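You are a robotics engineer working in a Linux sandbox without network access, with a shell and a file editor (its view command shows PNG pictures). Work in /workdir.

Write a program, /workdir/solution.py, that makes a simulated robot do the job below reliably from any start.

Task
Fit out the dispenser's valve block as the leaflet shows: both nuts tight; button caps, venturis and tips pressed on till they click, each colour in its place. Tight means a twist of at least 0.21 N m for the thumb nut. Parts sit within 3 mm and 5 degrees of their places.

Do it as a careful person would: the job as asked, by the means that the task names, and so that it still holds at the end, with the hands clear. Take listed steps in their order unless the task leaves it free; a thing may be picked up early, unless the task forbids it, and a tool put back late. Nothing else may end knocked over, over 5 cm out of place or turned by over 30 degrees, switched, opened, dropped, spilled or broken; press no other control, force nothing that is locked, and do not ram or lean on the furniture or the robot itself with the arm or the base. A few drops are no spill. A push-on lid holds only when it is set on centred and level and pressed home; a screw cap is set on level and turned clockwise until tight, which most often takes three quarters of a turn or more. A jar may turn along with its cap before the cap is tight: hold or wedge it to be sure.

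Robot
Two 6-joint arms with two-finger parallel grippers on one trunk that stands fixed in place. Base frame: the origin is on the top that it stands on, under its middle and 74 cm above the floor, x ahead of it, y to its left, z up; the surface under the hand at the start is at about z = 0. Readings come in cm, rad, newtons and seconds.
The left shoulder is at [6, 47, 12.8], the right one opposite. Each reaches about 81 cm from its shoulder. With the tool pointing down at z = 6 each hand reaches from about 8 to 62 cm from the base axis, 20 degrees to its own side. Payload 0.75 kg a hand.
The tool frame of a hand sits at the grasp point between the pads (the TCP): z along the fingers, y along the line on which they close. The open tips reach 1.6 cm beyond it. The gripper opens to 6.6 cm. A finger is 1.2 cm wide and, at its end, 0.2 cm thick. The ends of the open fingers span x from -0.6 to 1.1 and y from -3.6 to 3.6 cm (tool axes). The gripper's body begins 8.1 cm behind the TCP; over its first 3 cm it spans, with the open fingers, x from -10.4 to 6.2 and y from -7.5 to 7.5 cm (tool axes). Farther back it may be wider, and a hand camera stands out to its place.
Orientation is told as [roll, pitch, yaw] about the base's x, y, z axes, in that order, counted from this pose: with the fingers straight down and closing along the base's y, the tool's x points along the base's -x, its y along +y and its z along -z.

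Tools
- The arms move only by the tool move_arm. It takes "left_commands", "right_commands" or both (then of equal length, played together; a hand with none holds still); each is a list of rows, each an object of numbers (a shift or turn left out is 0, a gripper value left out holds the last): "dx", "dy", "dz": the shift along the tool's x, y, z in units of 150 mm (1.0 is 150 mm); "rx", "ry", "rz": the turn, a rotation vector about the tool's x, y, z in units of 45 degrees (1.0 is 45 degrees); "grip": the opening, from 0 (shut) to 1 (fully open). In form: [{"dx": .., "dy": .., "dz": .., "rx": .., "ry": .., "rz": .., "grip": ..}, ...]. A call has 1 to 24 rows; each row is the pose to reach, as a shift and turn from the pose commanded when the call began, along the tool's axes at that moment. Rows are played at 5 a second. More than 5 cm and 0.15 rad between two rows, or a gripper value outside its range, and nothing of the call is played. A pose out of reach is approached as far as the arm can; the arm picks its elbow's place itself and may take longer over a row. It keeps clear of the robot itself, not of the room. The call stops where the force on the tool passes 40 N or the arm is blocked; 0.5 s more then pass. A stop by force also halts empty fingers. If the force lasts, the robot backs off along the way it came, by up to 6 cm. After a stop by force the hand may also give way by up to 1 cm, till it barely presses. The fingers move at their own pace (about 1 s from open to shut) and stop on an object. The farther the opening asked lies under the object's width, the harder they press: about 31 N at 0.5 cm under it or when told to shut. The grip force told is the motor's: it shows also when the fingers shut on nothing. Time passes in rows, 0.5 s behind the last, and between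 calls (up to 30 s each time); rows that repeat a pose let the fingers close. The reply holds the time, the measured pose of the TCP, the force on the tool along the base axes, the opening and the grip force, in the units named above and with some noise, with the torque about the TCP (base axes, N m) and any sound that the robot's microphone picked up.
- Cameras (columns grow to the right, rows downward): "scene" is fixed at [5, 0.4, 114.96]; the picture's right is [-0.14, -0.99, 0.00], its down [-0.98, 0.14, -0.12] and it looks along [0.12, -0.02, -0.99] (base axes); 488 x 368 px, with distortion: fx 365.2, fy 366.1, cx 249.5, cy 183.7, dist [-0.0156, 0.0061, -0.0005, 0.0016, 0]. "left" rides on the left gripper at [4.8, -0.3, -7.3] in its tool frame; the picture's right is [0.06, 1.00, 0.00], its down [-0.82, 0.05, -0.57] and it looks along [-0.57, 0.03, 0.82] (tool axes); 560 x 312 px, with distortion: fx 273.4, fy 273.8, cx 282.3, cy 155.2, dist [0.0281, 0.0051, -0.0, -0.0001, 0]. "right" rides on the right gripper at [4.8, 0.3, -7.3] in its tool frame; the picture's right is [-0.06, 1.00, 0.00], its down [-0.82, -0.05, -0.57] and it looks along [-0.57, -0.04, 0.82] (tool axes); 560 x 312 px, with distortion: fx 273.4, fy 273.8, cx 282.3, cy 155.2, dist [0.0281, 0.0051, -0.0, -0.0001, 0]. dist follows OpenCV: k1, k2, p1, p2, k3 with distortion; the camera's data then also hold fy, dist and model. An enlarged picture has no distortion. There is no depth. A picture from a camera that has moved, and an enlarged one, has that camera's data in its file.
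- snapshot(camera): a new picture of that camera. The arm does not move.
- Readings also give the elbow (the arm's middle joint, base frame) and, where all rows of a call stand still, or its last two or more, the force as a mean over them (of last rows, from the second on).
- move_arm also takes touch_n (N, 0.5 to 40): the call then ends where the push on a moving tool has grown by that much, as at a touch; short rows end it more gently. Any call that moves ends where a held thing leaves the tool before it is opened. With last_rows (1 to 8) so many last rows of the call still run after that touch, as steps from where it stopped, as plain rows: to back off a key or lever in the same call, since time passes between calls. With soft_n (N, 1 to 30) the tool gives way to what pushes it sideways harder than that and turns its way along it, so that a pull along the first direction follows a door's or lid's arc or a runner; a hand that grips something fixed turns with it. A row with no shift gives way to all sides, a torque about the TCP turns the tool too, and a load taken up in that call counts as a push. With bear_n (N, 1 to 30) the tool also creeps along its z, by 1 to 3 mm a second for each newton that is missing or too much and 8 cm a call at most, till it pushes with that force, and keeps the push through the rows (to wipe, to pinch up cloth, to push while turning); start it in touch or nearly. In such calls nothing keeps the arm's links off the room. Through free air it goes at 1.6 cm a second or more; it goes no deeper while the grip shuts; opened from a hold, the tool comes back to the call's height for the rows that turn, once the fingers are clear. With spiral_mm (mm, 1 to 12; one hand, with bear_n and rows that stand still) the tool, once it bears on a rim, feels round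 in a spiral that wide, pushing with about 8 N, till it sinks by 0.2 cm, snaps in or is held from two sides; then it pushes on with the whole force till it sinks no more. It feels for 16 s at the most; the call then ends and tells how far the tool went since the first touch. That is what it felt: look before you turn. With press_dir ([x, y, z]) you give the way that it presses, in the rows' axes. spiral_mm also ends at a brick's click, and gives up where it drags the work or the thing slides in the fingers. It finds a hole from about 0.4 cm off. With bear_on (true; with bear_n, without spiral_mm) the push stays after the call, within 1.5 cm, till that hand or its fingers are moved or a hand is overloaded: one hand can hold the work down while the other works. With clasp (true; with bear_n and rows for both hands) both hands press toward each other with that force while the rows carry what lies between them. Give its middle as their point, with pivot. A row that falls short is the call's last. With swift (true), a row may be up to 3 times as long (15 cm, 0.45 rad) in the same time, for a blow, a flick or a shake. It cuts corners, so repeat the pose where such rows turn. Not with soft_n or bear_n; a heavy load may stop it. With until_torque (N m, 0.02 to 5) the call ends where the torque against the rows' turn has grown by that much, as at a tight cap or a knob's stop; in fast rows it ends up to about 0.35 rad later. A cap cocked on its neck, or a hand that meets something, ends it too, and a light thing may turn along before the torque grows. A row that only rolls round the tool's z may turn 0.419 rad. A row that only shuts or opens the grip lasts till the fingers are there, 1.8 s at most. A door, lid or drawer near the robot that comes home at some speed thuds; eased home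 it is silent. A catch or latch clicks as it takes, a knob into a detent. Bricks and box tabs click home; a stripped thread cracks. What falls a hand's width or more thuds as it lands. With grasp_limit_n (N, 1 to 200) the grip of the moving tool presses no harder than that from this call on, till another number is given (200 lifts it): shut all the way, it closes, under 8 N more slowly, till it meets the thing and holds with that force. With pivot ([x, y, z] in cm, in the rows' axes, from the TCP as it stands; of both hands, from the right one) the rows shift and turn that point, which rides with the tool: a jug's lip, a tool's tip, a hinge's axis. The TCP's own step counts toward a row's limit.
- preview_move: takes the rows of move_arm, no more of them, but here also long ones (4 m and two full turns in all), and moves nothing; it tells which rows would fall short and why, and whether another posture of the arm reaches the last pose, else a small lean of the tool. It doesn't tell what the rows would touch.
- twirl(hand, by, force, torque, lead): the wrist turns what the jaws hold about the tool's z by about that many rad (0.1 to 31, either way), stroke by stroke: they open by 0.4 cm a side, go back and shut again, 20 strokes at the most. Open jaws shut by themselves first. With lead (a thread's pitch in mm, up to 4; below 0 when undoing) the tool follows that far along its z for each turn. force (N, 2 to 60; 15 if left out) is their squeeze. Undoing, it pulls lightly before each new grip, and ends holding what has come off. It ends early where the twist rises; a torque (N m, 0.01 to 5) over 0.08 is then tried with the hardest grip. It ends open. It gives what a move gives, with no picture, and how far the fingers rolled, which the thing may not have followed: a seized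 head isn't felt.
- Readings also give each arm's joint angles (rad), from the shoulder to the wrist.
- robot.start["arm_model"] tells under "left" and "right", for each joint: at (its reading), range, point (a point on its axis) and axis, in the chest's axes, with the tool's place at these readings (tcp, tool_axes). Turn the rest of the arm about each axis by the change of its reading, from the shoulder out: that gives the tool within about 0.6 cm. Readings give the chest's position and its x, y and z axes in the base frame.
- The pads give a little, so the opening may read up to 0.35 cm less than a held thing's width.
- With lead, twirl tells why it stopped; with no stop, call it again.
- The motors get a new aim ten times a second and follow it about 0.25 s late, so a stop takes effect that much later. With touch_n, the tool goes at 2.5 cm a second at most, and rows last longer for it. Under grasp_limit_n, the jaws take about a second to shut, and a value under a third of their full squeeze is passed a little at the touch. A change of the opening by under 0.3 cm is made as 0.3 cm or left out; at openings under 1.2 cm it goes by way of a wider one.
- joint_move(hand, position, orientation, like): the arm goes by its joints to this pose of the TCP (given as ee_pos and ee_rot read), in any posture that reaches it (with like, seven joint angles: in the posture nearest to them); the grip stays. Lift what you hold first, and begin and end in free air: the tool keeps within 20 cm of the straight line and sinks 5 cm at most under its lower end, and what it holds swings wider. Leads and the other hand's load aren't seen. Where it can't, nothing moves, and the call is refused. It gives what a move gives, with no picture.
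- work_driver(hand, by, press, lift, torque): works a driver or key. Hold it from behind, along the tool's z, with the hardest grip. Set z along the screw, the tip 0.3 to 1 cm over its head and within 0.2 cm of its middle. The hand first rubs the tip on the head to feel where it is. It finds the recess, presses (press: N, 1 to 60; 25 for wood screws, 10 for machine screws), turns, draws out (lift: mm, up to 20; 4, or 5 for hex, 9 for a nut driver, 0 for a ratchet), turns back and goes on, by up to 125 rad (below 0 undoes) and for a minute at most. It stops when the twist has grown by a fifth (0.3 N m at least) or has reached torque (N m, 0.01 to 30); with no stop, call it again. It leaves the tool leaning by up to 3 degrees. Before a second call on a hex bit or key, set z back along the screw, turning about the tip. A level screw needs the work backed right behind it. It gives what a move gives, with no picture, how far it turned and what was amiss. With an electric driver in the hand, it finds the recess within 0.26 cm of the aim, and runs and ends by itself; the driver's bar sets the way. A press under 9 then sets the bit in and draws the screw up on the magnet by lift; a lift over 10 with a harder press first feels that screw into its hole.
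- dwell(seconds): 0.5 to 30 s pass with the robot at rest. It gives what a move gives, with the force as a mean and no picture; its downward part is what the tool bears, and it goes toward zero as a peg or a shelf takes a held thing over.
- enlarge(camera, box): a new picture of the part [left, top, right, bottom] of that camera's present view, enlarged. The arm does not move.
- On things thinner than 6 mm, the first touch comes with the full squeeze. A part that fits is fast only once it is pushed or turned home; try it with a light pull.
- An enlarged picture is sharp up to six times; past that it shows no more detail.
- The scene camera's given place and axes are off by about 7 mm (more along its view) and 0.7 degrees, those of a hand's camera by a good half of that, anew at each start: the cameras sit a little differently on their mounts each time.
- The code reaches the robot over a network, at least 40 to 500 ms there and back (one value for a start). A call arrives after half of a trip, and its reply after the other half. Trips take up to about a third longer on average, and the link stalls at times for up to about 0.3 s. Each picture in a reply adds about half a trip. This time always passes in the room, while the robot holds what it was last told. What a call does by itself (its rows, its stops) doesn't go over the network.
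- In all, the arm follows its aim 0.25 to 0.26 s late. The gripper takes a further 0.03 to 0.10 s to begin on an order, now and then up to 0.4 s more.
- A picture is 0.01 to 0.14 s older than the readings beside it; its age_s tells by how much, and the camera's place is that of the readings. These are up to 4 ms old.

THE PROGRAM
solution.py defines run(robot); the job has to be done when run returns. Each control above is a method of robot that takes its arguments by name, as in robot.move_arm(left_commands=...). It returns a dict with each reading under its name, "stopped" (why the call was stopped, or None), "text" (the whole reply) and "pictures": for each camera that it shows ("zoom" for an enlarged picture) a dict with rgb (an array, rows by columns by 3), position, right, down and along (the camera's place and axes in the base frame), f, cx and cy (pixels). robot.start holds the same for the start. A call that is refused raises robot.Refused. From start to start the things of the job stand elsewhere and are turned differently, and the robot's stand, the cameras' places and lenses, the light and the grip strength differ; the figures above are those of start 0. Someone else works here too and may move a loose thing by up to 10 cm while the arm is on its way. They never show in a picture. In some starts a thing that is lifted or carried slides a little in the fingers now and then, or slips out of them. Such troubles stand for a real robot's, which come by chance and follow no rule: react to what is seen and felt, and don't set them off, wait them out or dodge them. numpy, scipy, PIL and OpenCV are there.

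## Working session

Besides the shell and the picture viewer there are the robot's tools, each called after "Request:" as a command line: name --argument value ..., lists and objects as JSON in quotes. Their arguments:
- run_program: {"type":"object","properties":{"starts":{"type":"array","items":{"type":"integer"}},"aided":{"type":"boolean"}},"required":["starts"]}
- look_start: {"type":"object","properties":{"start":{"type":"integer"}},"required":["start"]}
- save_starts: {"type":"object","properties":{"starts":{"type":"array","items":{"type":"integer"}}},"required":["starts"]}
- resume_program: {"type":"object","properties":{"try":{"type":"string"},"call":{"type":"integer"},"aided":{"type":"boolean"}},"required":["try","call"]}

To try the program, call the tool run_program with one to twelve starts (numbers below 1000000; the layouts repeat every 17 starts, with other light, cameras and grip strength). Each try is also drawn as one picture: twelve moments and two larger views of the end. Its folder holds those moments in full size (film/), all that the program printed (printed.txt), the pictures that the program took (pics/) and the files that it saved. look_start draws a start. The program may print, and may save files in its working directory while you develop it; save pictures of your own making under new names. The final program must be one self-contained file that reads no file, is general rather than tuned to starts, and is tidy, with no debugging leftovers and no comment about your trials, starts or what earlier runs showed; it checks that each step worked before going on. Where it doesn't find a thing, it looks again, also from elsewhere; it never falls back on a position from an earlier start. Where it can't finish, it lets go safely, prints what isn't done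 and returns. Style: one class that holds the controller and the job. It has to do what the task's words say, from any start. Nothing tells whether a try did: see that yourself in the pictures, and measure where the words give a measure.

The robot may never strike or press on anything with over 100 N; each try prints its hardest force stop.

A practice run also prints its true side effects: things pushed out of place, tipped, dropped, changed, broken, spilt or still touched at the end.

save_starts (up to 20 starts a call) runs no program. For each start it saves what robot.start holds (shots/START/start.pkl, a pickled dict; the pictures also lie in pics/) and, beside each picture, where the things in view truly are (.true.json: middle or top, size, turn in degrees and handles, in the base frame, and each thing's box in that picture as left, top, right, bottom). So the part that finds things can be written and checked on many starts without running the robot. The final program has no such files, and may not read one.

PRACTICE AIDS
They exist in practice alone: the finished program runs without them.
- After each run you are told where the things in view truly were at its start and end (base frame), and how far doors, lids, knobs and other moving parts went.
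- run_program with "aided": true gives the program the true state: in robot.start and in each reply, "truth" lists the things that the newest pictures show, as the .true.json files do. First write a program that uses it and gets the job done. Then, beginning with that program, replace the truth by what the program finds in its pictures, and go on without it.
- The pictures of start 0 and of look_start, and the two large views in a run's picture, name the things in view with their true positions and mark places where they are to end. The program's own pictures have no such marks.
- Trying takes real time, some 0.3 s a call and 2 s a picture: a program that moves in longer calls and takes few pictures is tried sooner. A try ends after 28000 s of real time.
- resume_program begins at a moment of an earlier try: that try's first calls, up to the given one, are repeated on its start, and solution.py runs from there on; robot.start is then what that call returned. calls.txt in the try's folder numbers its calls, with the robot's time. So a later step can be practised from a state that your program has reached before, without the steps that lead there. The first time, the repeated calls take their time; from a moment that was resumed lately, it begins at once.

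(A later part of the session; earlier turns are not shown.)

```bash
cd /workdir && ls runs/003_start4 runs/003_start4/* && cat runs/003_start4/calls.txt && cut -c1-900 runs/003_start4/printed.txt | head -120
```

```text
runs/003_start4/calls.txt
runs/003_start4/film.png
runs/003_start4/printed.txt
runs/003_start4/solution.py

runs/003_start4:
calls.txt
film
film.png
pics
printed.txt
solution.py

runs/003_start4/film:
00_0s.png
01_0s.png
02_0s.png
03_5s.png
04_5s.png
05_5s.png
06_5s.png
07_5s.png
08_5s.png
09_8s.png
10_8s.png
11_8s.png

runs/003_start4/pics:
000_left.json
000_left.png
000_right.json
000_right.png
000_scene.json
000_scene.png
001_zoom.json
001_zoom.png
005_right.json
005_right.png
006_zoom.json
006_zoom.png
007_zoom.json
007_zoom.png
009_zoom.json
009_zoom.png
011_right.json
011_right.png
012_zoom.json
012_zoom.png
013_zoom.json
013_zoom.png
014_zoom.json
014_zoom.png
015_zoom.json
015_zoom.png
1 0.1 s enlarge
2 1.2 s move_arm
3 3.2 s joint_move
4 4.6 s joint_move
5 4.7 s snapshot
6 4.9 s enlarge
7 5.1 s enlarge
8 5.3 s enlarge
9 6.6 s joint_move
10 6.7 s snapshot
11 6.9 s enlarge
12 7.1 s enlarge
13 7.3 s enlarge
14 7.5 s enlarge
15 7.6 s preview_move
['Refused', 'start']
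dict_keys(['stopped', 'text', 'time', 'left_ee_pos', 'left_ee_rot', 'left_contact_force', 'left_moment', 'left_width', 'left_gripper_force', 'left_joint angles', 'left_elbow', 'right_ee_pos', 'right_ee_rot', 'right_contact_force', 'right_moment', 'right_width', 'right_gripper_force', 'right_joint angles', 'right_elbow', 'chest position', 'chest axes', 'truth', 'pictures', 'arm_model'])
[{'name': 'inlet strainer', 'centre': [46.6, 30.6, 1.4], 'size': [2.3, 2.2, 2.7], 'yaw': 136.0, 'tilt': 0, 'foot_top_z': [0.0, 2.7]}, {'name': 'inlet strainer', 'centre': [22.8, 20.6, 1.4], 'size': [2.3, 2.2, 2.7], 'yaw': 104.0, 'tilt': 0, 'foot_top_z': [0.0, 2.7]}, {'name': 'inlet strainer', 'centre': [48.3, 16.9, 1.4], 'size': [2.3, 2.2, 2.7], 'yaw': 81.0, 'tilt': 0, 'foot_top_z': [0.0, 2.7]}, {'name': 'inlet strainer', 'centre': [22.9, 28.4, 1.4], 'size': [2.3, 2.2, 2.7], 'yaw': 3.0, 'tilt': 0, 'foot_top_z': [0.0, 2.7]}, {'name': 'retaining plate', 'centre': [45.4, -11.2, 1.8], 'size': [32.4, 5.4, 0.8], 'yaw': -91.0, 'tilt': 0, 'foot_top_z': [1.4, 2.2]}, {'name': 'venturi', 'centre': [35.4, 42.4, 1.2], 'size': [2.3, 2.3, 5.6], 'yaw': -39.0, 'tilt': 90, 'foot_top_z': [0.0, 2.3]}, {'name': 'metering tip', 'centre': [38.4, -23.6, 0.8], 'size': [1.5, 1.5, 3.0], 'yaw': 104.0, 'tilt': 90, '
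0.36993908882141113 2.19 times; it has an f, cx and cy of its own dict_keys(['stopped', 'text', '2.19 times; it has an f, cx and cy of its own', 'truth', 'pictures']) {'zoom': {'position': array([ -2.45, -97.49,  54.82]), 'right': array([ 0.9133, -0.4073,  0.    ]), 'down': array([-0.1914, -0.4293, -0.8826]), 'along': array([ 0.3595,  0.8061, -0.4701]), 'f': 988.9, 'cx': 12.5, 'cy': 292.8, 'age_s': 0.111, 'rgb': (372, 488, 3)}}
0.3233833312988281 time: 1.2
left_ee_pos: [28.39, 4.95, 24.62]
left_ee_rot: [0.026, 0.014, -0.007]
left_contact_force: [3.5, -7.0, 2.8]
left_moment: [0.08, -0.01, 0.0]
left_width: 6.61
left_gripper_force: 0.0
left_joint angles: [1.08, 0.489, 0.0, 0.81, 0.002, 1.873, 1.075]
left_elbow: [15.12, 29.89, 36.5]
right_ee_pos: [31.96, -26.94, 29.66]
right_ee_rot: [-0.009, 0.007, 0.002]
right_contact_force: [-0.5, 0.3, 0.2]
right_moment: [-0.04, 0.08, -0.01]
right_width: 6.61
right_gripper_force: 0.0
right_joint angles: [0.658, -0.073, 0.0, 1.426, -0.002, 1.799, 0.656]
right_elbow: [9.0, -44.71, 43.2]
left joints allow a turn about the tool's z of: [4.014, -1.92]
chest position: [-0.02, -0.02, 12.8]
chest axes: [[1.0, 0.0, 0.0], [0.0, 1.0, 0.0], [0.0, 0.0, 1.0]] dict_keys(['stopped', 'text', 'time', 'left_ee_pos', 'left_ee_rot', 'left_contact_force', 'left_moment', 'left_width', 'left_gripper_force', 'left_joint angles', 'left_elbow', 'right_ee_pos', 'right_ee_rot', 'right_contact_force', 'right_moment', 'right_width', 'right_gripper_force', 'right_joint angles', 'right_elbow', "left joints allow a turn about the tool's z of", 'chest position', 'chest axes', 'truth', 'pictures']) dict_keys([])
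0.6579957008361816 time: 3.2
left_ee_pos: [25.06, 34.86, 24.77]
left_ee_rot: [0.009, 0.014, -0.002]
left_contact_force: [2.8, -1.1, 1.6]
left_moment: [0.02, 0.08, 0.02]
left_width: 6.61
left_gripper_force: 0.0
left_joint angles: [0.567, -0.426, 0.0, 1.925, 0.0, 1.66, 0.564]
left_elbow: [0.1, 50.8, 42.59]
right_ee_pos: [31.97, -26.93, 29.65]
right_ee_rot: [-0.009, 0.007, 0.002]
right_contact_force: [0.3, -1.0, 0.6]
right_moment: [-0.04, 0.04, 0.04]
right_width: 6.61
right_gripper_force: 0.1
right_joint angles: [0.658, -0.073, 0.0, 1.426, -0.002, 1.799, 0.656]
right_elbow: [9.0, -44.71, 43.2]
chest position: [-0.02, -0.02, 12.8]
chest axes: [[1.0, 0.0, 0.0], [0.0, 1.0, 0.0], [0.0, 0.0, 1.0]]
0.42192792892456055 time: 4.6
left_ee_pos: [25.04, 34.88, 24.74]
left_ee_rot: [0.009, 0.014, -0.002]
left_contact_force: [2.3, -1.9, 0.8]
left_moment: [0.01, 0.08, -0.03]
left_width: 6.61
left_gripper_force: 0.0
left_joint angles: [0.567, -0.426, 0.0, 1.927, 0.0, 1.66, 0.564]
left_elbow: [0.1, 50.8, 42.59]
right_ee_pos: [35.65, -10.27, 21.19]
right_ee_rot: [-0.023, -0.431, 0.014]
right_contact_force: [-1.6, -3.9, -0.9]
right_moment: [-0.06, 0.08, -0.04]
right_width: 6.61
right_gripper_force: 0.1
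right_joint angles: [1.049, 0.236, 0.0, 1.377, -0.389, 1.337, 1.094]
right_elbow: [12.4, -35.91, 40.59]
chest position: [-0.02, -0.02, 12.8]
chest axes: [[1.0, 0.0, 0.0], [0.0, 1.0, 0.0], [0.0, 0.0, 1.0]]
taken
0.291062593460083 {'zoom': {'position': array([28.34, -9.78, 25.8 ]), 'right': array([0.0506, 0.9987, 0.0036]), 'down': array([ 0.5006, -0.0285,  0.8652]), 'along': array([ 0.8642, -0.042 , -0.5015]), 'f': 549.3, 'cx': 284.4, 'cy': 229.9, 'age_s': 0.104, 'rgb': (312, 560, 3)}}
0.2774500846862793 {'zoom': {'position': array([28.34, -9.78, 25.8 ]), 'right': array([0.0506, 0.9987, 0.0037]), 'down': array([ 0.5006, -0.0285,  0.8652]), 'along': array([ 0.8643, -0.042 , -0.5014]), 'f': 550.9, 'cx': 284.4, 'cy': 30.6, 'age_s': 0.118, 'rgb': (312, 560, 3)}}
0.4613327980041504 {'zoom': {'position': array([28.35, -9.78, 25.8 ]), 'right': array([0.0506, 0.9987, 0.0038]), 'down': array([ 0.5005, -0.0286,  0.8653]), 'along': array([ 0.8643, -0.0419, -0.5014]), 'f': 276.2, 'cx': 281.9, 'cy': 155.0, 'age_s': 0.109, 'rgb': (312, 560, 3)}}
time: 6.6
left_ee_pos: [25.02, 34.87, 24.69]
left_ee_rot: [0.011, 0.014, -0.002]
left_contact_force: [0.8, -1.5, 1.0]
left_moment: [-0.01, 0.08, 0.0]
left_width: 6.61
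left_gripper_force: 0.0
left_joint angles: [0.567, -0.428, 0.0, 1.929, 0.0, 1.66, 0.564]
left_elbow: [0.1, 50.8, 42.59]
right_ee_pos: [24.19, -9.97, 12.81]
right_ee_rot: [-0.025, 0.007, 0.002]
right_contact_force: [1.5, 3.9, -0.3]
right_moment: [0.06, -0.07, 0.01]
right_width: 6.61
right_gripper_force: 0.1
right_joint angles: [1.115, 0.236, 0.0, 1.599, -0.003, 1.333, 1.114]
right_elbow: [11.6, -35.49, 40.6]
chest position: [-0.02, -0.02, 12.8]
chest axes: [[1.0, 0.0, 0.0], [0.0, 1.0, 0.0], [0.0, 0.0, 1.0]]
[{'name': 'inlet strainer', 'centre': [46.6, 30.6, 1.4], 'size': [2.3, 2.2, 2.7], 'yaw': 136.0, 'tilt': 0, 'foot_top_z': [0.0, 2.7]}, {'name': 'inlet strainer', 'centre': [22.8, 20.6, 1.4], 'size': [2.3, 2.2, 2.7], 'yaw': 104.0, 'tilt': 0, 'foot_top_z': [0.0, 2.7]}, {'name': 'inlet strainer', 'centre': [48.3, 16.9, 1.4], 'size': [2.3, 2.2, 2.7], 'yaw': 81.0, 'tilt': 0, 'foot_top_z': [0.0, 2.7]}, {'name': 'inlet strainer', 'centre': [22.9, 28.4, 1.4], 'size': [2.3, 2.2, 2.7], 'yaw': 3.0, 'tilt': 0, 'foot_top_z': [0.0, 2.7]}, {'name': 'retaining plate', 'centre': [45.4, -11.2, 1.8], 'size': [32.4, 5.4, 0.8], 'yaw': -91.0, 'tilt': 0, 'foot_top_z': [1.4, 2.2]}, {'name': 'venturi', 'centre': [35.4, 42.4, 1.2], 'size': [2.3, 2.3, 5.6], 'yaw': -39.0, 'tilt': 90, 'foot_top_z': [0.0, 2.3]}, {'name': 'metering tip', 'centre': [38.4, -23.6, 0.8], 'size': [1.5, 1.5, 3.0], 'yaw': 104.0, 'tilt': 90, '
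{'stopped': None, 'text': 'right hand would fall short: row 2, 3, 4 (row 2: joint 5 at its end (1 is at the shoulder); short by 0.1 cm and 0.122 rad; no clear posture reaches the last pose from here)', 'right hand would fall short': 'row 2, 3, 4 (row 2: joint 5 at its end (1 is at the shoulder); short by 0.1 cm and 0.122 rad; no clear posture reaches the last pose from here)', 'truth': [{'name': 'inlet strainer', 'centre': [46.6, 30.6, 1.4], 'size': [2.3, 2.2, 2.7], 'yaw': 136.0, 'tilt': 0, 'foot_top_z': [0.0, 2.7]}, {'name': 'inlet strainer', 'centre': [22.8, 20.6, 1.4], 'size': [2.3, 2.2, 2.7], 'yaw': 104.0, 'tilt': 0, 'foot_top_z': [0.0, 2.7]}, {'name': 'inlet strainer', 'centre': [48.3, 16.9, 1.4], 'size': [2.3, 2.2, 2.7], 'yaw': 81.0, 'tilt': 0, 'foot_top_z': [0.0, 2.7]}, {'name': 'inlet strainer', 'centre': [22.9, 28.4, 1.4], 'size': [2.3, 2.2, 2.7], 'yaw': 3.0, 'tilt': 0, 'foot_to
```

View /workdir/runs/003_start4/pics/009_zoom.png

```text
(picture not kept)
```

View /workdir/runs/003_start4/pics/012_zoom.png

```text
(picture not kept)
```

View /workdir/runs/003_start4/film.png

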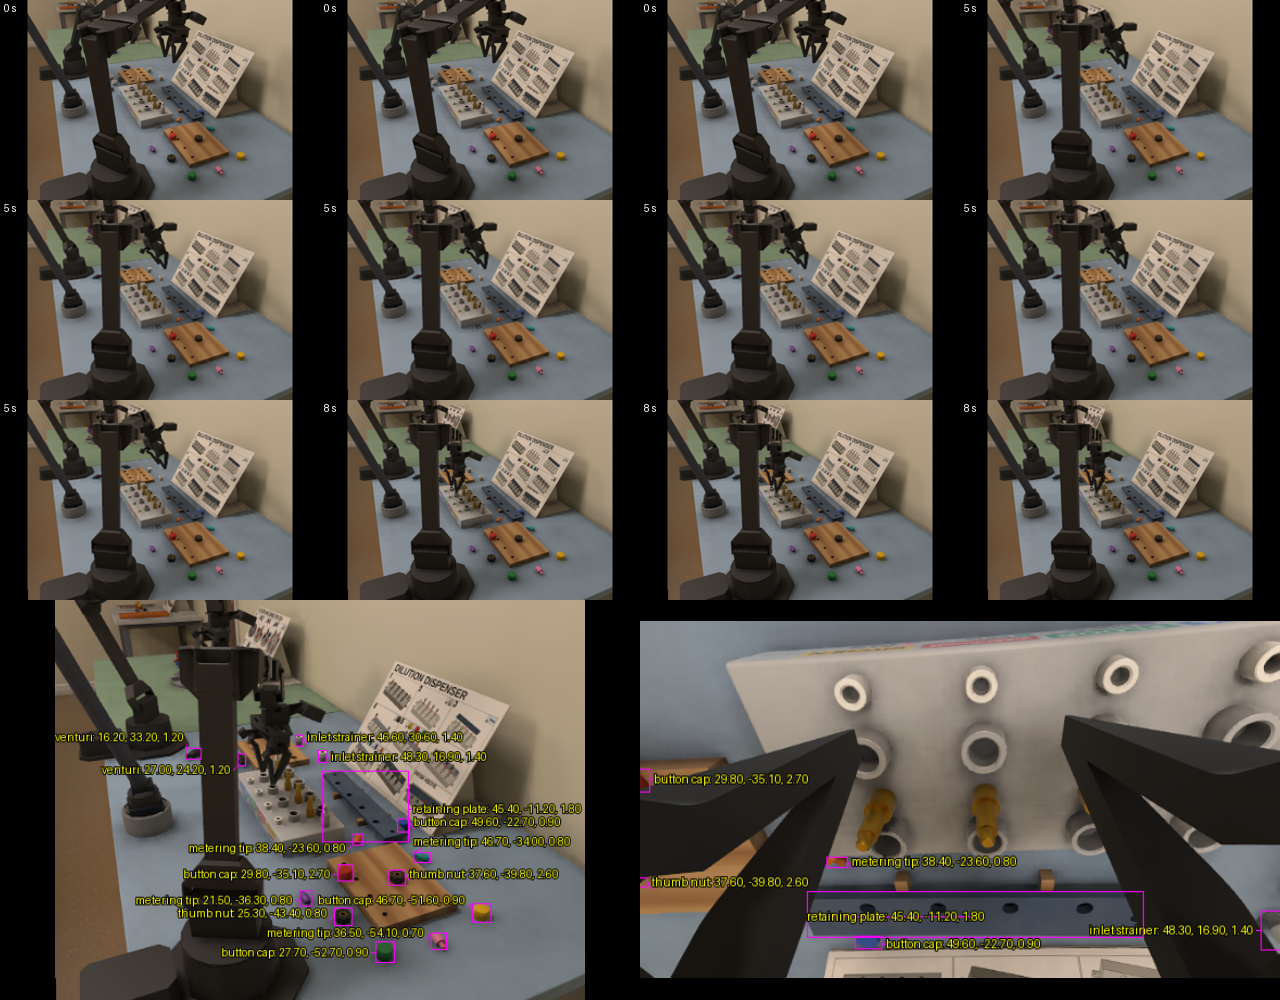

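```bash
cd /workdir && cat > solution.py <<'E'
import numpy as np, pickle, time, cv2
from scipy.spatial.transform import Rotation as Rot
def mosaic(robot,cam,x0,y0,nx,ny,z,name,W=560,H=312):
    w,h=W/z,H/z
    rows=[]
    for j in range(ny):
        row=[]
        for i in range(nx):
            r=robot.enlarge(camera=cam,box=[x0+i*w,y0+j*h,x0+(i+1)*w,y0+(j+1)*h])
            p=r['pictures']['zoom']
            row.append(cv2.resize(p['rgb'],(W,H)))
        rows.append(np.hstack(row))
    cv2.imwrite(name,np.vstack(rows)[::-1,::-1,::-1])
def run(robot):
    r=robot.joint_move(hand='left',position=[25,35,25],orientation=[0,0,0])
    r=robot.joint_move(hand='right',position=[33,-8,20],orientation=[0,-0.75,0])
    robot.dwell(seconds=1)
    mosaic(robot,'right',140,0,2,4,4,'leaf1.png')
    r=robot.joint_move(hand='right',position=[36,-6,27],orientation=[0,-1.1,0])
    robot.dwell(seconds=1)
    mosaic(robot,'right',70,0,3,3,4,'leaf2.png')
E
```

```text
(no output)
```

Request:
run_program --starts '[4]'

```text
start 4: the program ran to its end; ended at 12 s after 22 calls; force stops 0; side effects: none; picture: runs/004_start4/film.png
truly, at the start (base frame, cm): inlet strainer middle [46.6, 30.6, 1.4], turned 136.0 degrees; inlet strainer middle [22.8, 20.6, 1.4], turned 104.0 degrees; inlet strainer middle [48.3, 16.9, 1.4], turned 81.0 degrees; inlet strainer middle [22.9, 28.4, 1.4], turned 3.0 degrees; retaining plate middle [45.4, -11.2, 1.8], turned -91.0 degrees; venturi middle [35.4, 42.4, 1.2], turned -39.0 degrees; metering tip middle [38.4, -23.6, 0.8], turned 104.0 degrees; button cap middle [49.6, -22.7, 0.9], turned 13.0 degrees; venturi middle [18.0, 14.8, 1.2], turned 78.0 degrees; metering tip middle [21.5, -36.3, 0.8], turned 158.0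 degrees; button cap middle [27.7, -52.7, 0.9], turned -170.0 degrees; metering tip middle [46.7, -34.0, 0.8], turned 80.0 degrees; button cap middle [29.8, -35.1, 2.7], turned 0.0 degrees; venturi middle [27.0, 24.2, 1.2], turned 85.0 degrees; metering tip middle [36.5, -54.1, 0.7], turned -7.0 degrees; button cap middle [46.7, -51.6, 0.9], turned 128.0 degrees
truly, at the end (base frame, cm): inlet strainer middle [46.6, 30.6, 1.4], turned 136.0 degrees; inlet strainer middle [48.3, 16.9, 1.4], turned 81.0 degrees; retaining plate middle [45.4, -11.2, 1.8], turned -91.0 degrees; venturi middle [35.4, 42.4, 1.2], turned -39.0 degrees; metering tip middle [38.4, -23.6, 0.8], turned 104.0 degrees; button cap middle [49.6, -22.7, 0.9], turned 13.0 degrees; metering tip middle [21.5, -36.3, 0.8], turned 158.0 degrees; button cap middle [27.7, -52.7, 0.9], turned -170.0 degrees; venturi middle [16.2, 33.2, 1.2], turned 23.0 degrees; metering tip middle [46.7, -34.0, 0.8], turned 80.0 degrees; button cap middle [29.8, -35.1, 2.7], turned 0.0 degrees; venturi middle [27.0, 24.2, 1.2], turned 85.0 degrees; metering tip middle [36.5, -54.1, 0.7], turned -7.0 degrees; button cap middle [46.7, -51.6, 0.9], turned 128.0 degrees; thumb nut middle [37.6, -39.8, 2.6], turned 129.0 degrees; thumb nut middle [25.3, -43.4, 0.8], turned -110.0 degrees
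```

View /workdir/runs/004_start4/leaf1.png

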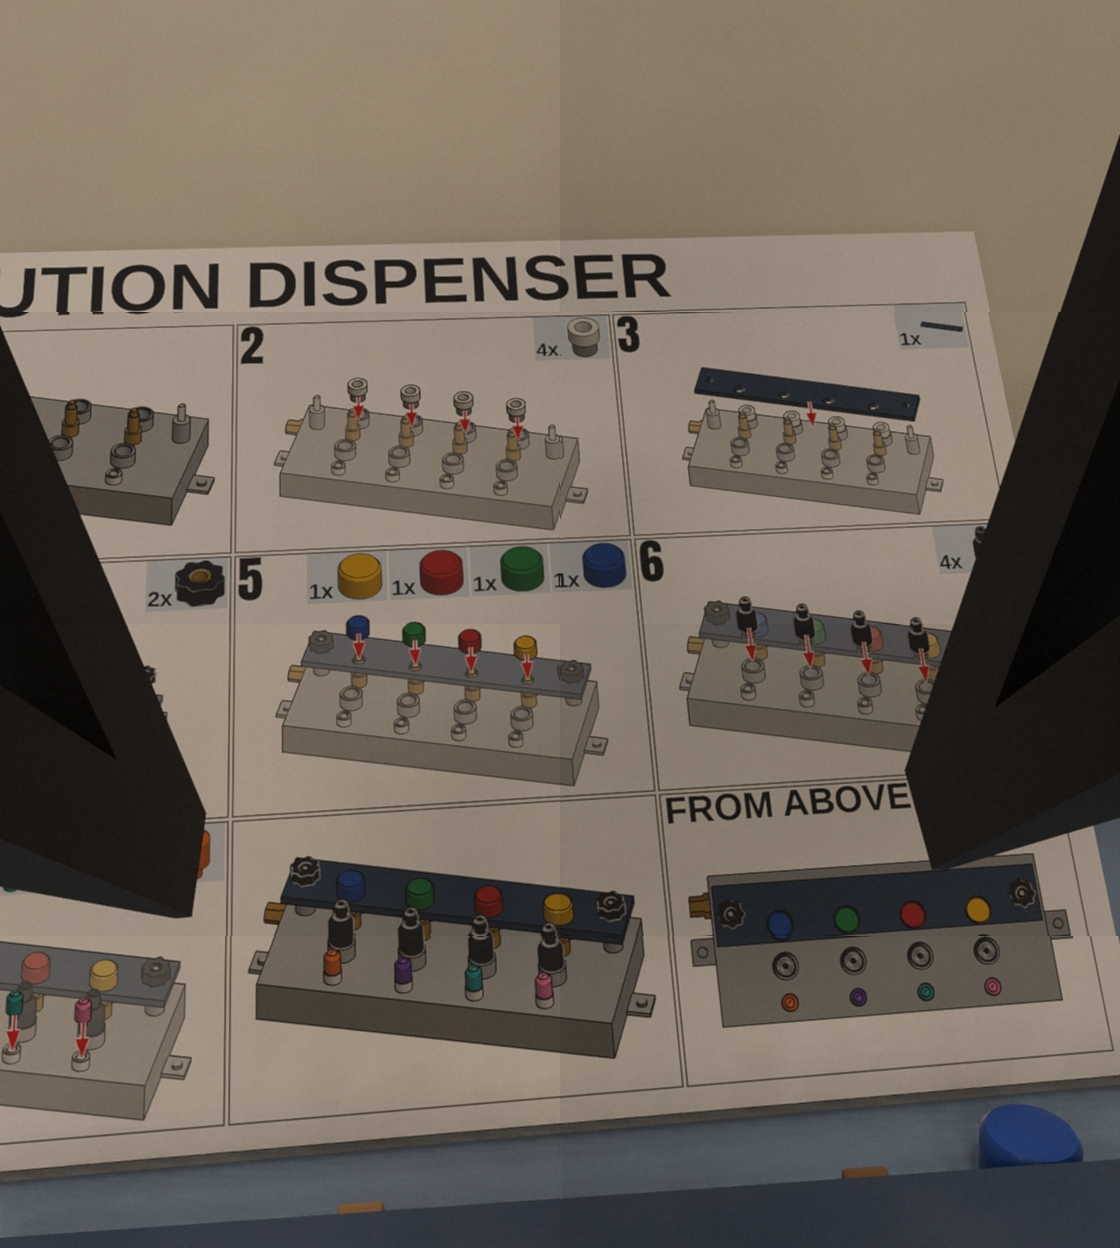

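View /workdir/runs/004_start4/leaf2.png

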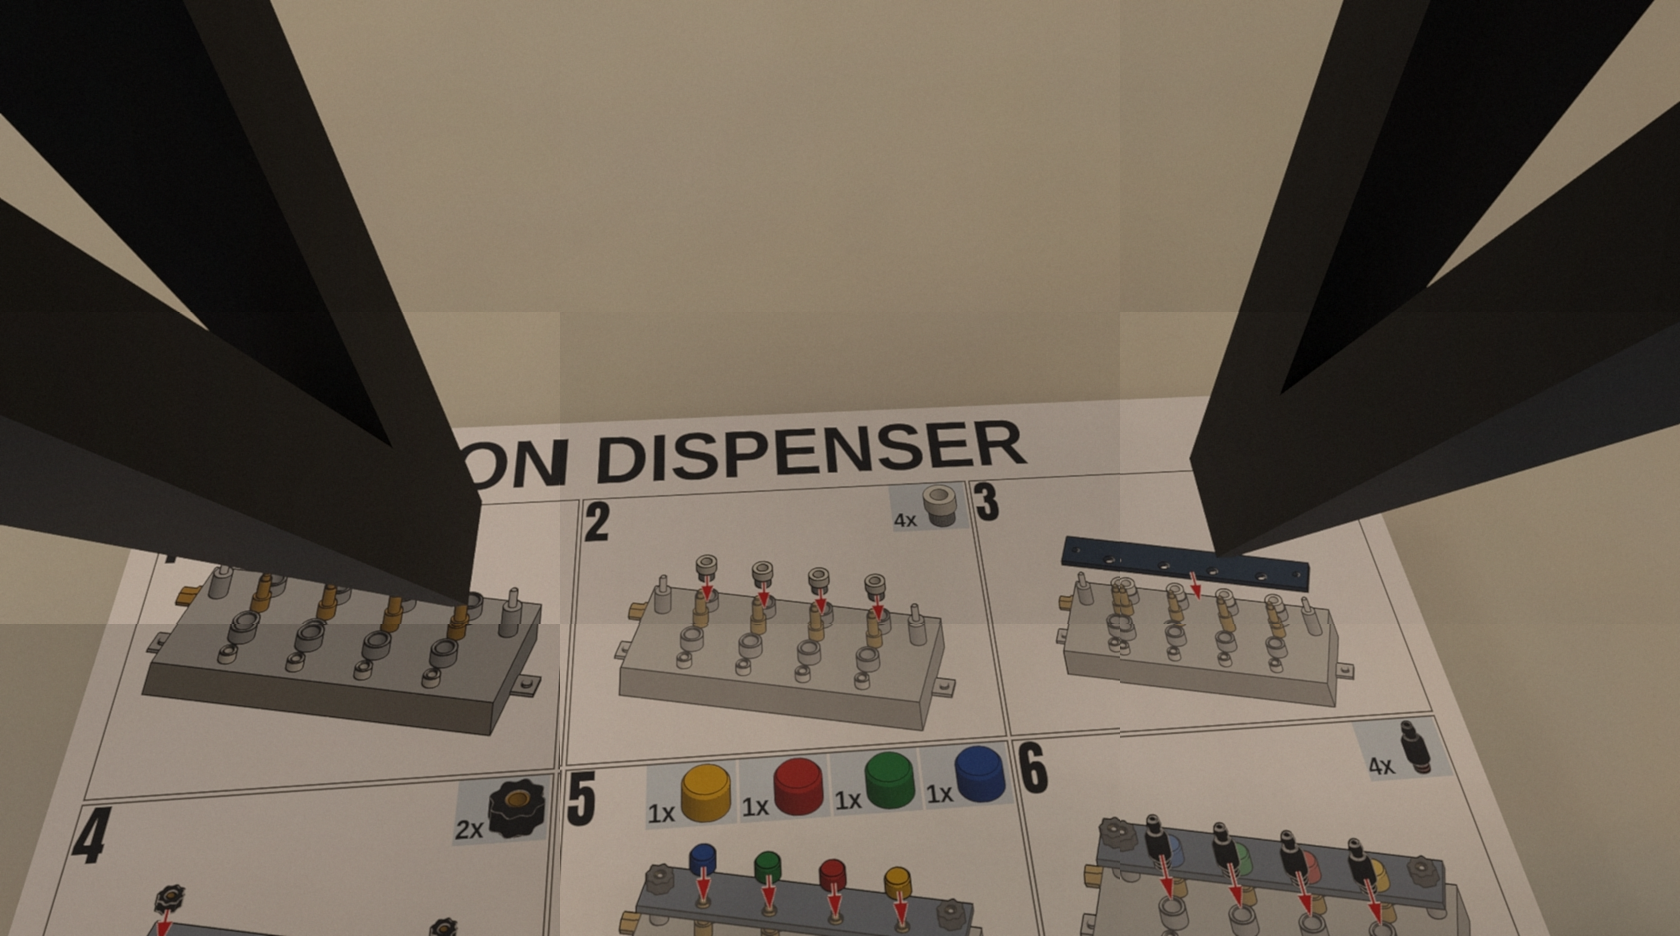

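```bash
cd /workdir
mkdir -p dev && cat > dev/base.py <<'E'
import numpy as np, pickle, time, cv2
from scipy.spatial.transform import Rotation as Rot
R0=np.diag([-1.,1,-1])
def pose(r,h): return np.array(r[h+'_ee_pos'],float), Rot.from_euler('xyz',r[h+'_ee_rot']).as_matrix()@R0
def eul(R): return list(Rot.from_matrix(R@R0).as_euler('xyz'))
def rv(v): return Rot.from_rotvec(v).as_matrix()
def mosaic(robot,cam,x0,y0,nx,ny,z,name=None,W=560,H=312):
    w,h=W/z,H/z
    out=[]
    rows=[]
    for j in range(ny):
        row=[]
        for i in range(nx):
            r=robot.enlarge(camera=cam,box=[x0+i*w,y0+j*h,x0+(i+1)*w,y0+(j+1)*h])
            p=r['pictures']['zoom']; out.append(p)
            row.append(cv2.resize(p['rgb'],(W,H)))
        rows.append(np.hstack(row))
    if name: cv2.imwrite(name,np.vstack(rows)[::-1,::-1,::-1])
    return out
E
cat > solution.py <<'E'
import sys,os
print(os.getcwd(), __file__ if '__file__' in globals() else None)
sys.path.insert(0,'/workdir/dev')
from base import *
def run(robot):
    r=robot.joint_move(hand='left',position=[25,35,25],orientation=[0,0,0])
    D=[]
    def view(h,p,o,name,*m):
        r=robot.joint_move(hand=h,position=p,orientation=o)
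        r=robot.dwell(seconds=1)
        D.append((name,{k:v for k,v in r.items() if k!='truth'},mosaic(robot,h,*m,name=name+'.png')))
    view('right',[28,-10,18],[0,0,0],'top',0,0,3,3,3)
    view('right',[18,-10,9],[0,-0.8,0],'front',0,0,3,3,3)
    view('right',[22,-20,20],[0,0,0],'x',0,0,1,1,1)
    view('right',[29,-32,10],[0.75,0,0],'x2',0,0,1,1,1)
    view('right',[29,-30,10],[0,-0.7,1.57],'side',0,0,3,3,3)
    view('right',[25,-35,20],[0,0,0],'x',0,0,1,1,1)
    view('right',[20,-36.3,5],[0,0,0],'tip',186,40,1,2,3)
    view('right',[24,-43.4,5],[0,0,0],'nut',186,40,1,2,3)
    view('left',[25,24.2,6],[0,0,0],'ven',186,40,1,2,3)
    view('left',[45,17,6],[0,0,0],'str',186,40,1,2,3)
    pickle.dump(D,open('D.pkl','wb'))
E
```

```text
(no output)
```

Request:
run_program --starts '[4]' --aided true

```text
start 4: the program crashed; ended at 7 s after 13 calls; force stops 0; side effects: none; picture: runs/005_start4/film.png
truly, at the start (base frame, cm): inlet strainer middle [46.6, 30.6, 1.4], turned 136.0 degrees; inlet strainer middle [22.8, 20.6, 1.4], turned 104.0 degrees; inlet strainer middle [48.3, 16.9, 1.4], turned 81.0 degrees; inlet strainer middle [22.9, 28.4, 1.4], turned 3.0 degrees; retaining plate middle [45.4, -11.2, 1.8], turned -91.0 degrees; venturi middle [35.4, 42.4, 1.2], turned -39.0 degrees; metering tip middle [38.4, -23.6, 0.8], turned 104.0 degrees; button cap middle [49.6, -22.7, 0.9], turned 13.0 degrees; venturi middle [18.0, 14.8, 1.2], turned 78.0 degrees; metering tip middle [21.5, -36.3, 0.8], turned 158.0 degrees; button cap middle [27.7, -52.7, 0.9], turned -170.0 degrees; metering tip middle [46.7, -34.0, 0.8], turned 80.0 degrees; button cap middle [29.8, -35.1, 2.7], turned 0.0 degrees; venturi middle [27.0, 24.2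, 1.2], turned 85.0 degrees; metering tip middle [36.5, -54.1, 0.7], turned -7.0 degrees; button cap middle [46.7, -51.6, 0.9], turned 128.0 degrees
truly, at the end (base frame, cm): inlet strainer middle [48.3, 16.9, 1.4], turned 81.0 degrees; retaining plate middle [45.4, -11.2, 1.8], turned -91.0 degrees; venturi middle [35.4, 42.4, 1.2], turned -39.0 degrees; metering tip middle [38.4, -23.6, 0.8], turned 104.0 degrees; button cap middle [49.6, -22.7, 0.9], turned 13.0 degrees; metering tip middle [21.5, -36.3, 0.8], turned 158.0 degrees; button cap middle [27.7, -52.7, 0.9], turned -170.0 degrees; venturi middle [16.2, 33.2, 1.2], turned 23.0 degrees; metering tip middle [46.7, -34.0, 0.8], turned 80.0 degrees; button cap middle [29.8, -35.1, 2.7], turned 0.0 degrees; venturi middle [27.0, 24.2, 1.2], turned 85.0 degrees; metering tip middle [36.5, -54.1, 0.7], turned -7.0 degrees; button cap middle [46.7, -51.6, 0.9], turned 128.0 degrees; thumb nut middle [37.6, -39.8, 2.6], turned 129.0 degrees; thumb nut middle [25.3, -43.4, 0.8], turned -110.0 degrees; plate rest middle [45.4, -11.2, 0.7], turned -91.0 degrees
/workdir/runs/005_start4 solution.py
Traceback (most recent call last):
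  File "solution.py", line 13, in run
    view('right',[18,-10,9],[0,-0.8,0],'front',0,0,3,3,3)
    ~~~~^^^^^^^^^^^^^^^^^^^^^^^^^^^^^^^^^^^^^^^^^^^^^^^^^
  File "solution.py", line 9, in view
    r=robot.joint_move(hand=h,position=p,orientation=o)
Refused: it found no way there; nothing moved
```

```bash
cd /workdir && python3 - <<'E'
s=open('solution.py').read()
s=s.replace("""        r=robot.joint_move(hand=h,position=p,orientation=o)
""","""        try: r=robot.joint_move(hand=h,position=p,orientation=o)
        except robot.Refused as e:
            print(name,e); return
""").replace("[18,-10,9],[0,-0.8,0]","[20,-13,9],[0,-0.8,0.5]")
open('solution.py','w').write(s)
E
```

```text
(no output)
```

Request:
run_program --starts '[4]' --aided true

```text
start 4: the program ran to its end; ended at 38 s after 49 calls; force stops 0; side effects: none; picture: runs/006_start4/film.png
truly, at the start (base frame, cm): inlet strainer middle [46.6, 30.6, 1.4], turned 136.0 degrees; inlet strainer middle [22.8, 20.6, 1.4], turned 104.0 degrees; inlet strainer middle [48.3, 16.9, 1.4], turned 81.0 degrees; inlet strainer middle [22.9, 28.4, 1.4], turned 3.0 degrees; retaining plate middle [45.4, -11.2, 1.8], turned -91.0 degrees; venturi middle [35.4, 42.4, 1.2], turned -39.0 degrees; metering tip middle [38.4, -23.6, 0.8], turned 104.0 degrees; button cap middle [49.6, -22.7, 0.9], turned 13.0 degrees; venturi middle [18.0, 14.8, 1.2], turned 78.0 degrees; metering tip middle [21.5, -36.3, 0.8], turned 158.0 degrees; button cap middle [27.7, -52.7, 0.9], turned -170.0 degrees; metering tip middle [46.7, -34.0, 0.8], turned 80.0 degrees; button cap middle [29.8, -35.1, 2.7], turned 0.0 degrees; venturi middle [27.0, 24.2, 1.2], turned 85.0 degrees; metering tip middle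 [36.5, -54.1, 0.7], turned -7.0 degrees; button cap middle [46.7, -51.6, 0.9], turned 128.0 degrees
truly, at the end (base frame, cm): inlet strainer middle [22.8, 20.6, 1.4], turned 104.0 degrees; inlet strainer middle [48.3, 16.9, 1.4], turned 81.0 degrees; inlet strainer middle [22.9, 28.4, 1.4], turned 3.0 degrees; retaining plate middle [45.4, -11.2, 1.8], turned -91.0 degrees; venturi middle [35.4, 42.4, 1.2], turned -39.0 degrees; metering tip middle [38.4, -23.6, 0.8], turned 104.0 degrees; button cap middle [49.6, -22.7, 0.9], turned 13.0 degrees; venturi middle [18.0, 14.8, 1.2], turned 78.0 degrees; metering tip middle [26.5, -30.2, 0.8], turned -2.0 degrees; button cap middle [27.7, -52.7, 0.9], turned -170.0 degrees; venturi middle [16.2, 33.2, 1.2], turned 23.0 degrees; metering tip middle [46.7, -34.0, 0.8], turned 80.0 degrees; button cap middle [29.8, -35.1, 2.7], turned 0.0 degrees; venturi middle [27.0, 24.2, 1.2], turned 85.0 degrees; metering tip middle [36.5, -54.1, 0.7], turned -7.0 degrees; button cap middle [46.7, -51.6, 0.9], turned 128.0 degrees
/workdir/runs/006_start4 solution.py
front it found no way there; nothing moved
```

View /workdir/runs/006_start4/top.png

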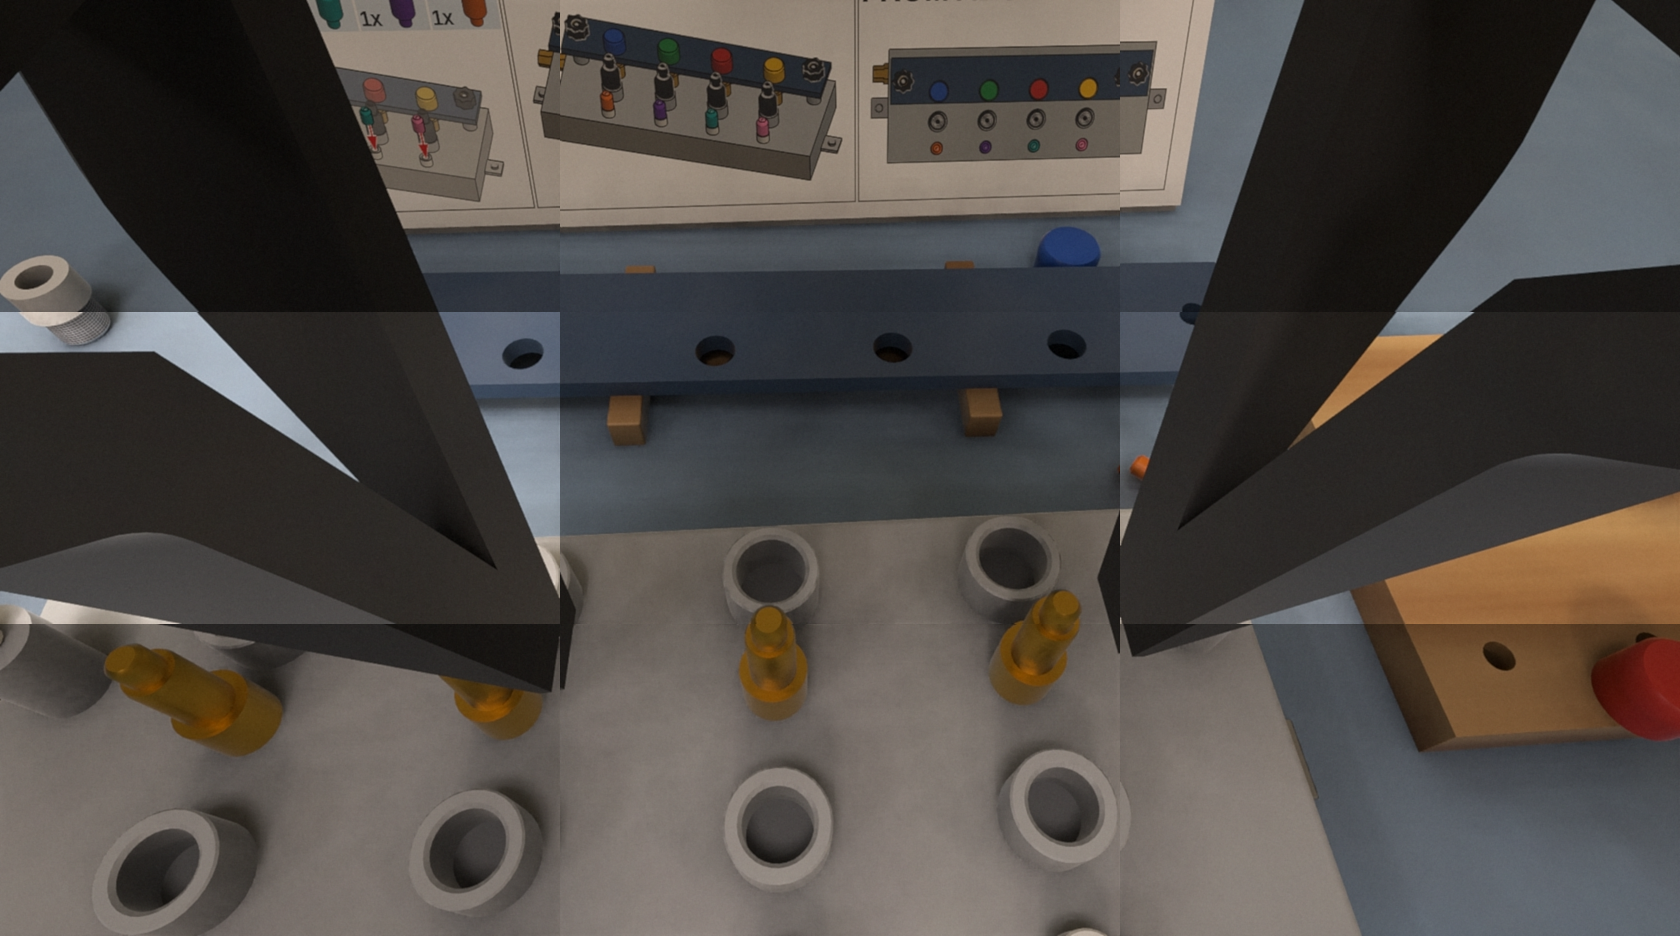

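View /workdir/runs/006_start4/side.png

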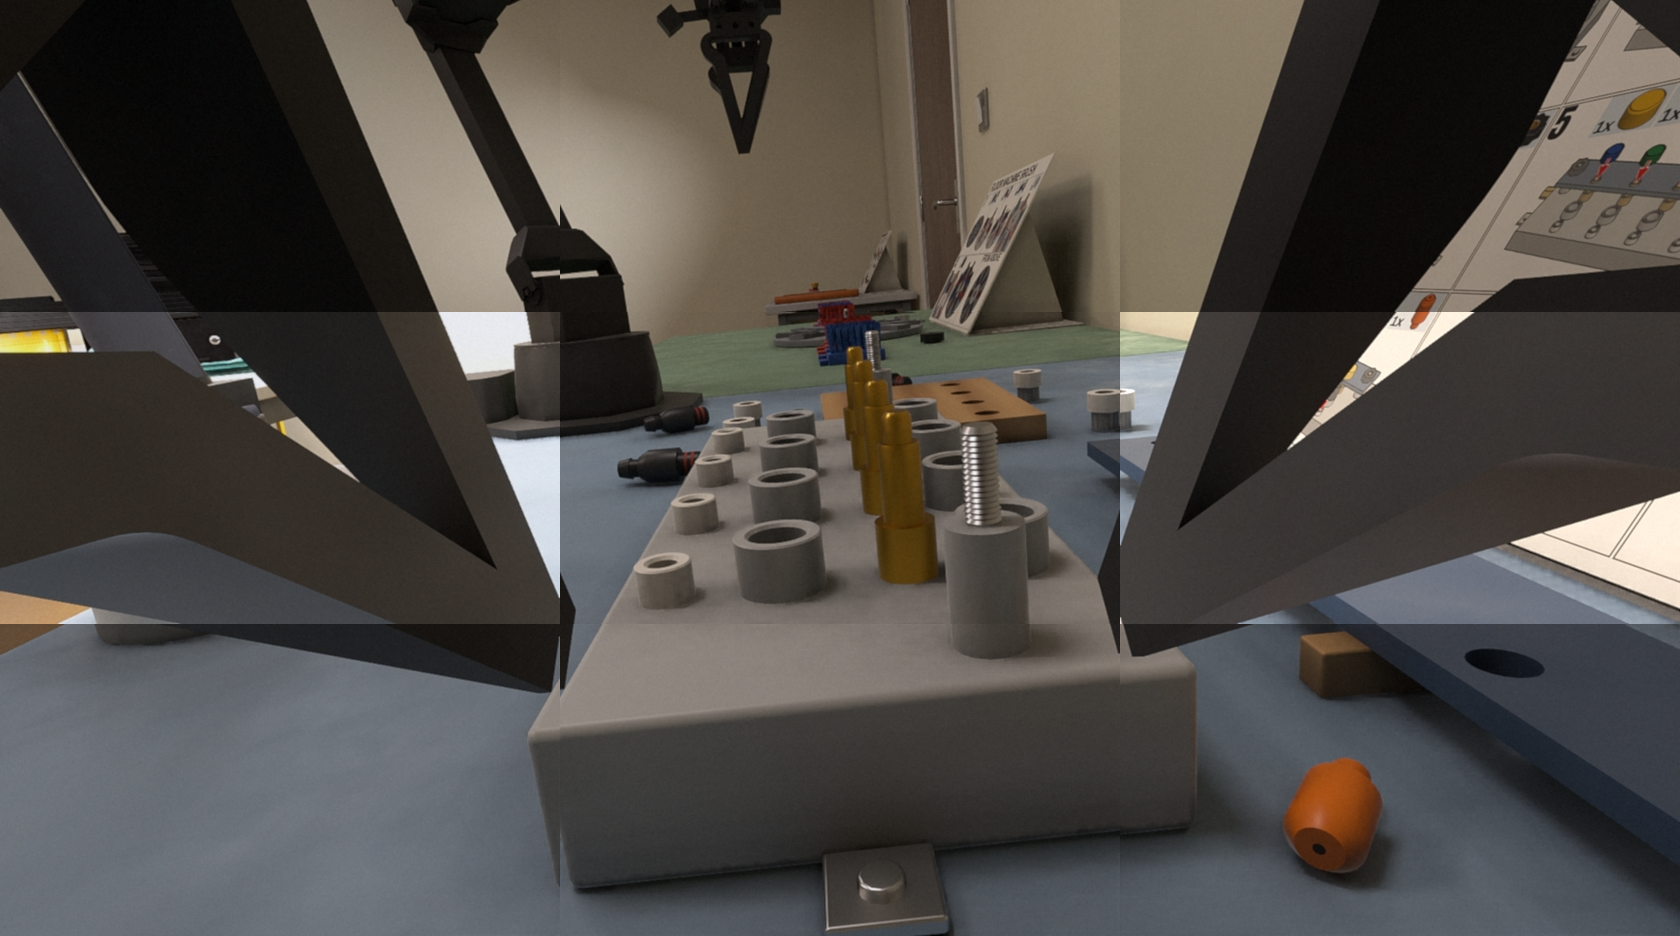

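```bash
cd /workdir/runs/006_start4 && python3 -c "
import cv2,numpy as np
cv2.imwrite('../../tmp/a.png',np.hstack([cv2.imread(n+'.png') for n in ['nut','ven','str']]))"
```

```text
(no output)
```

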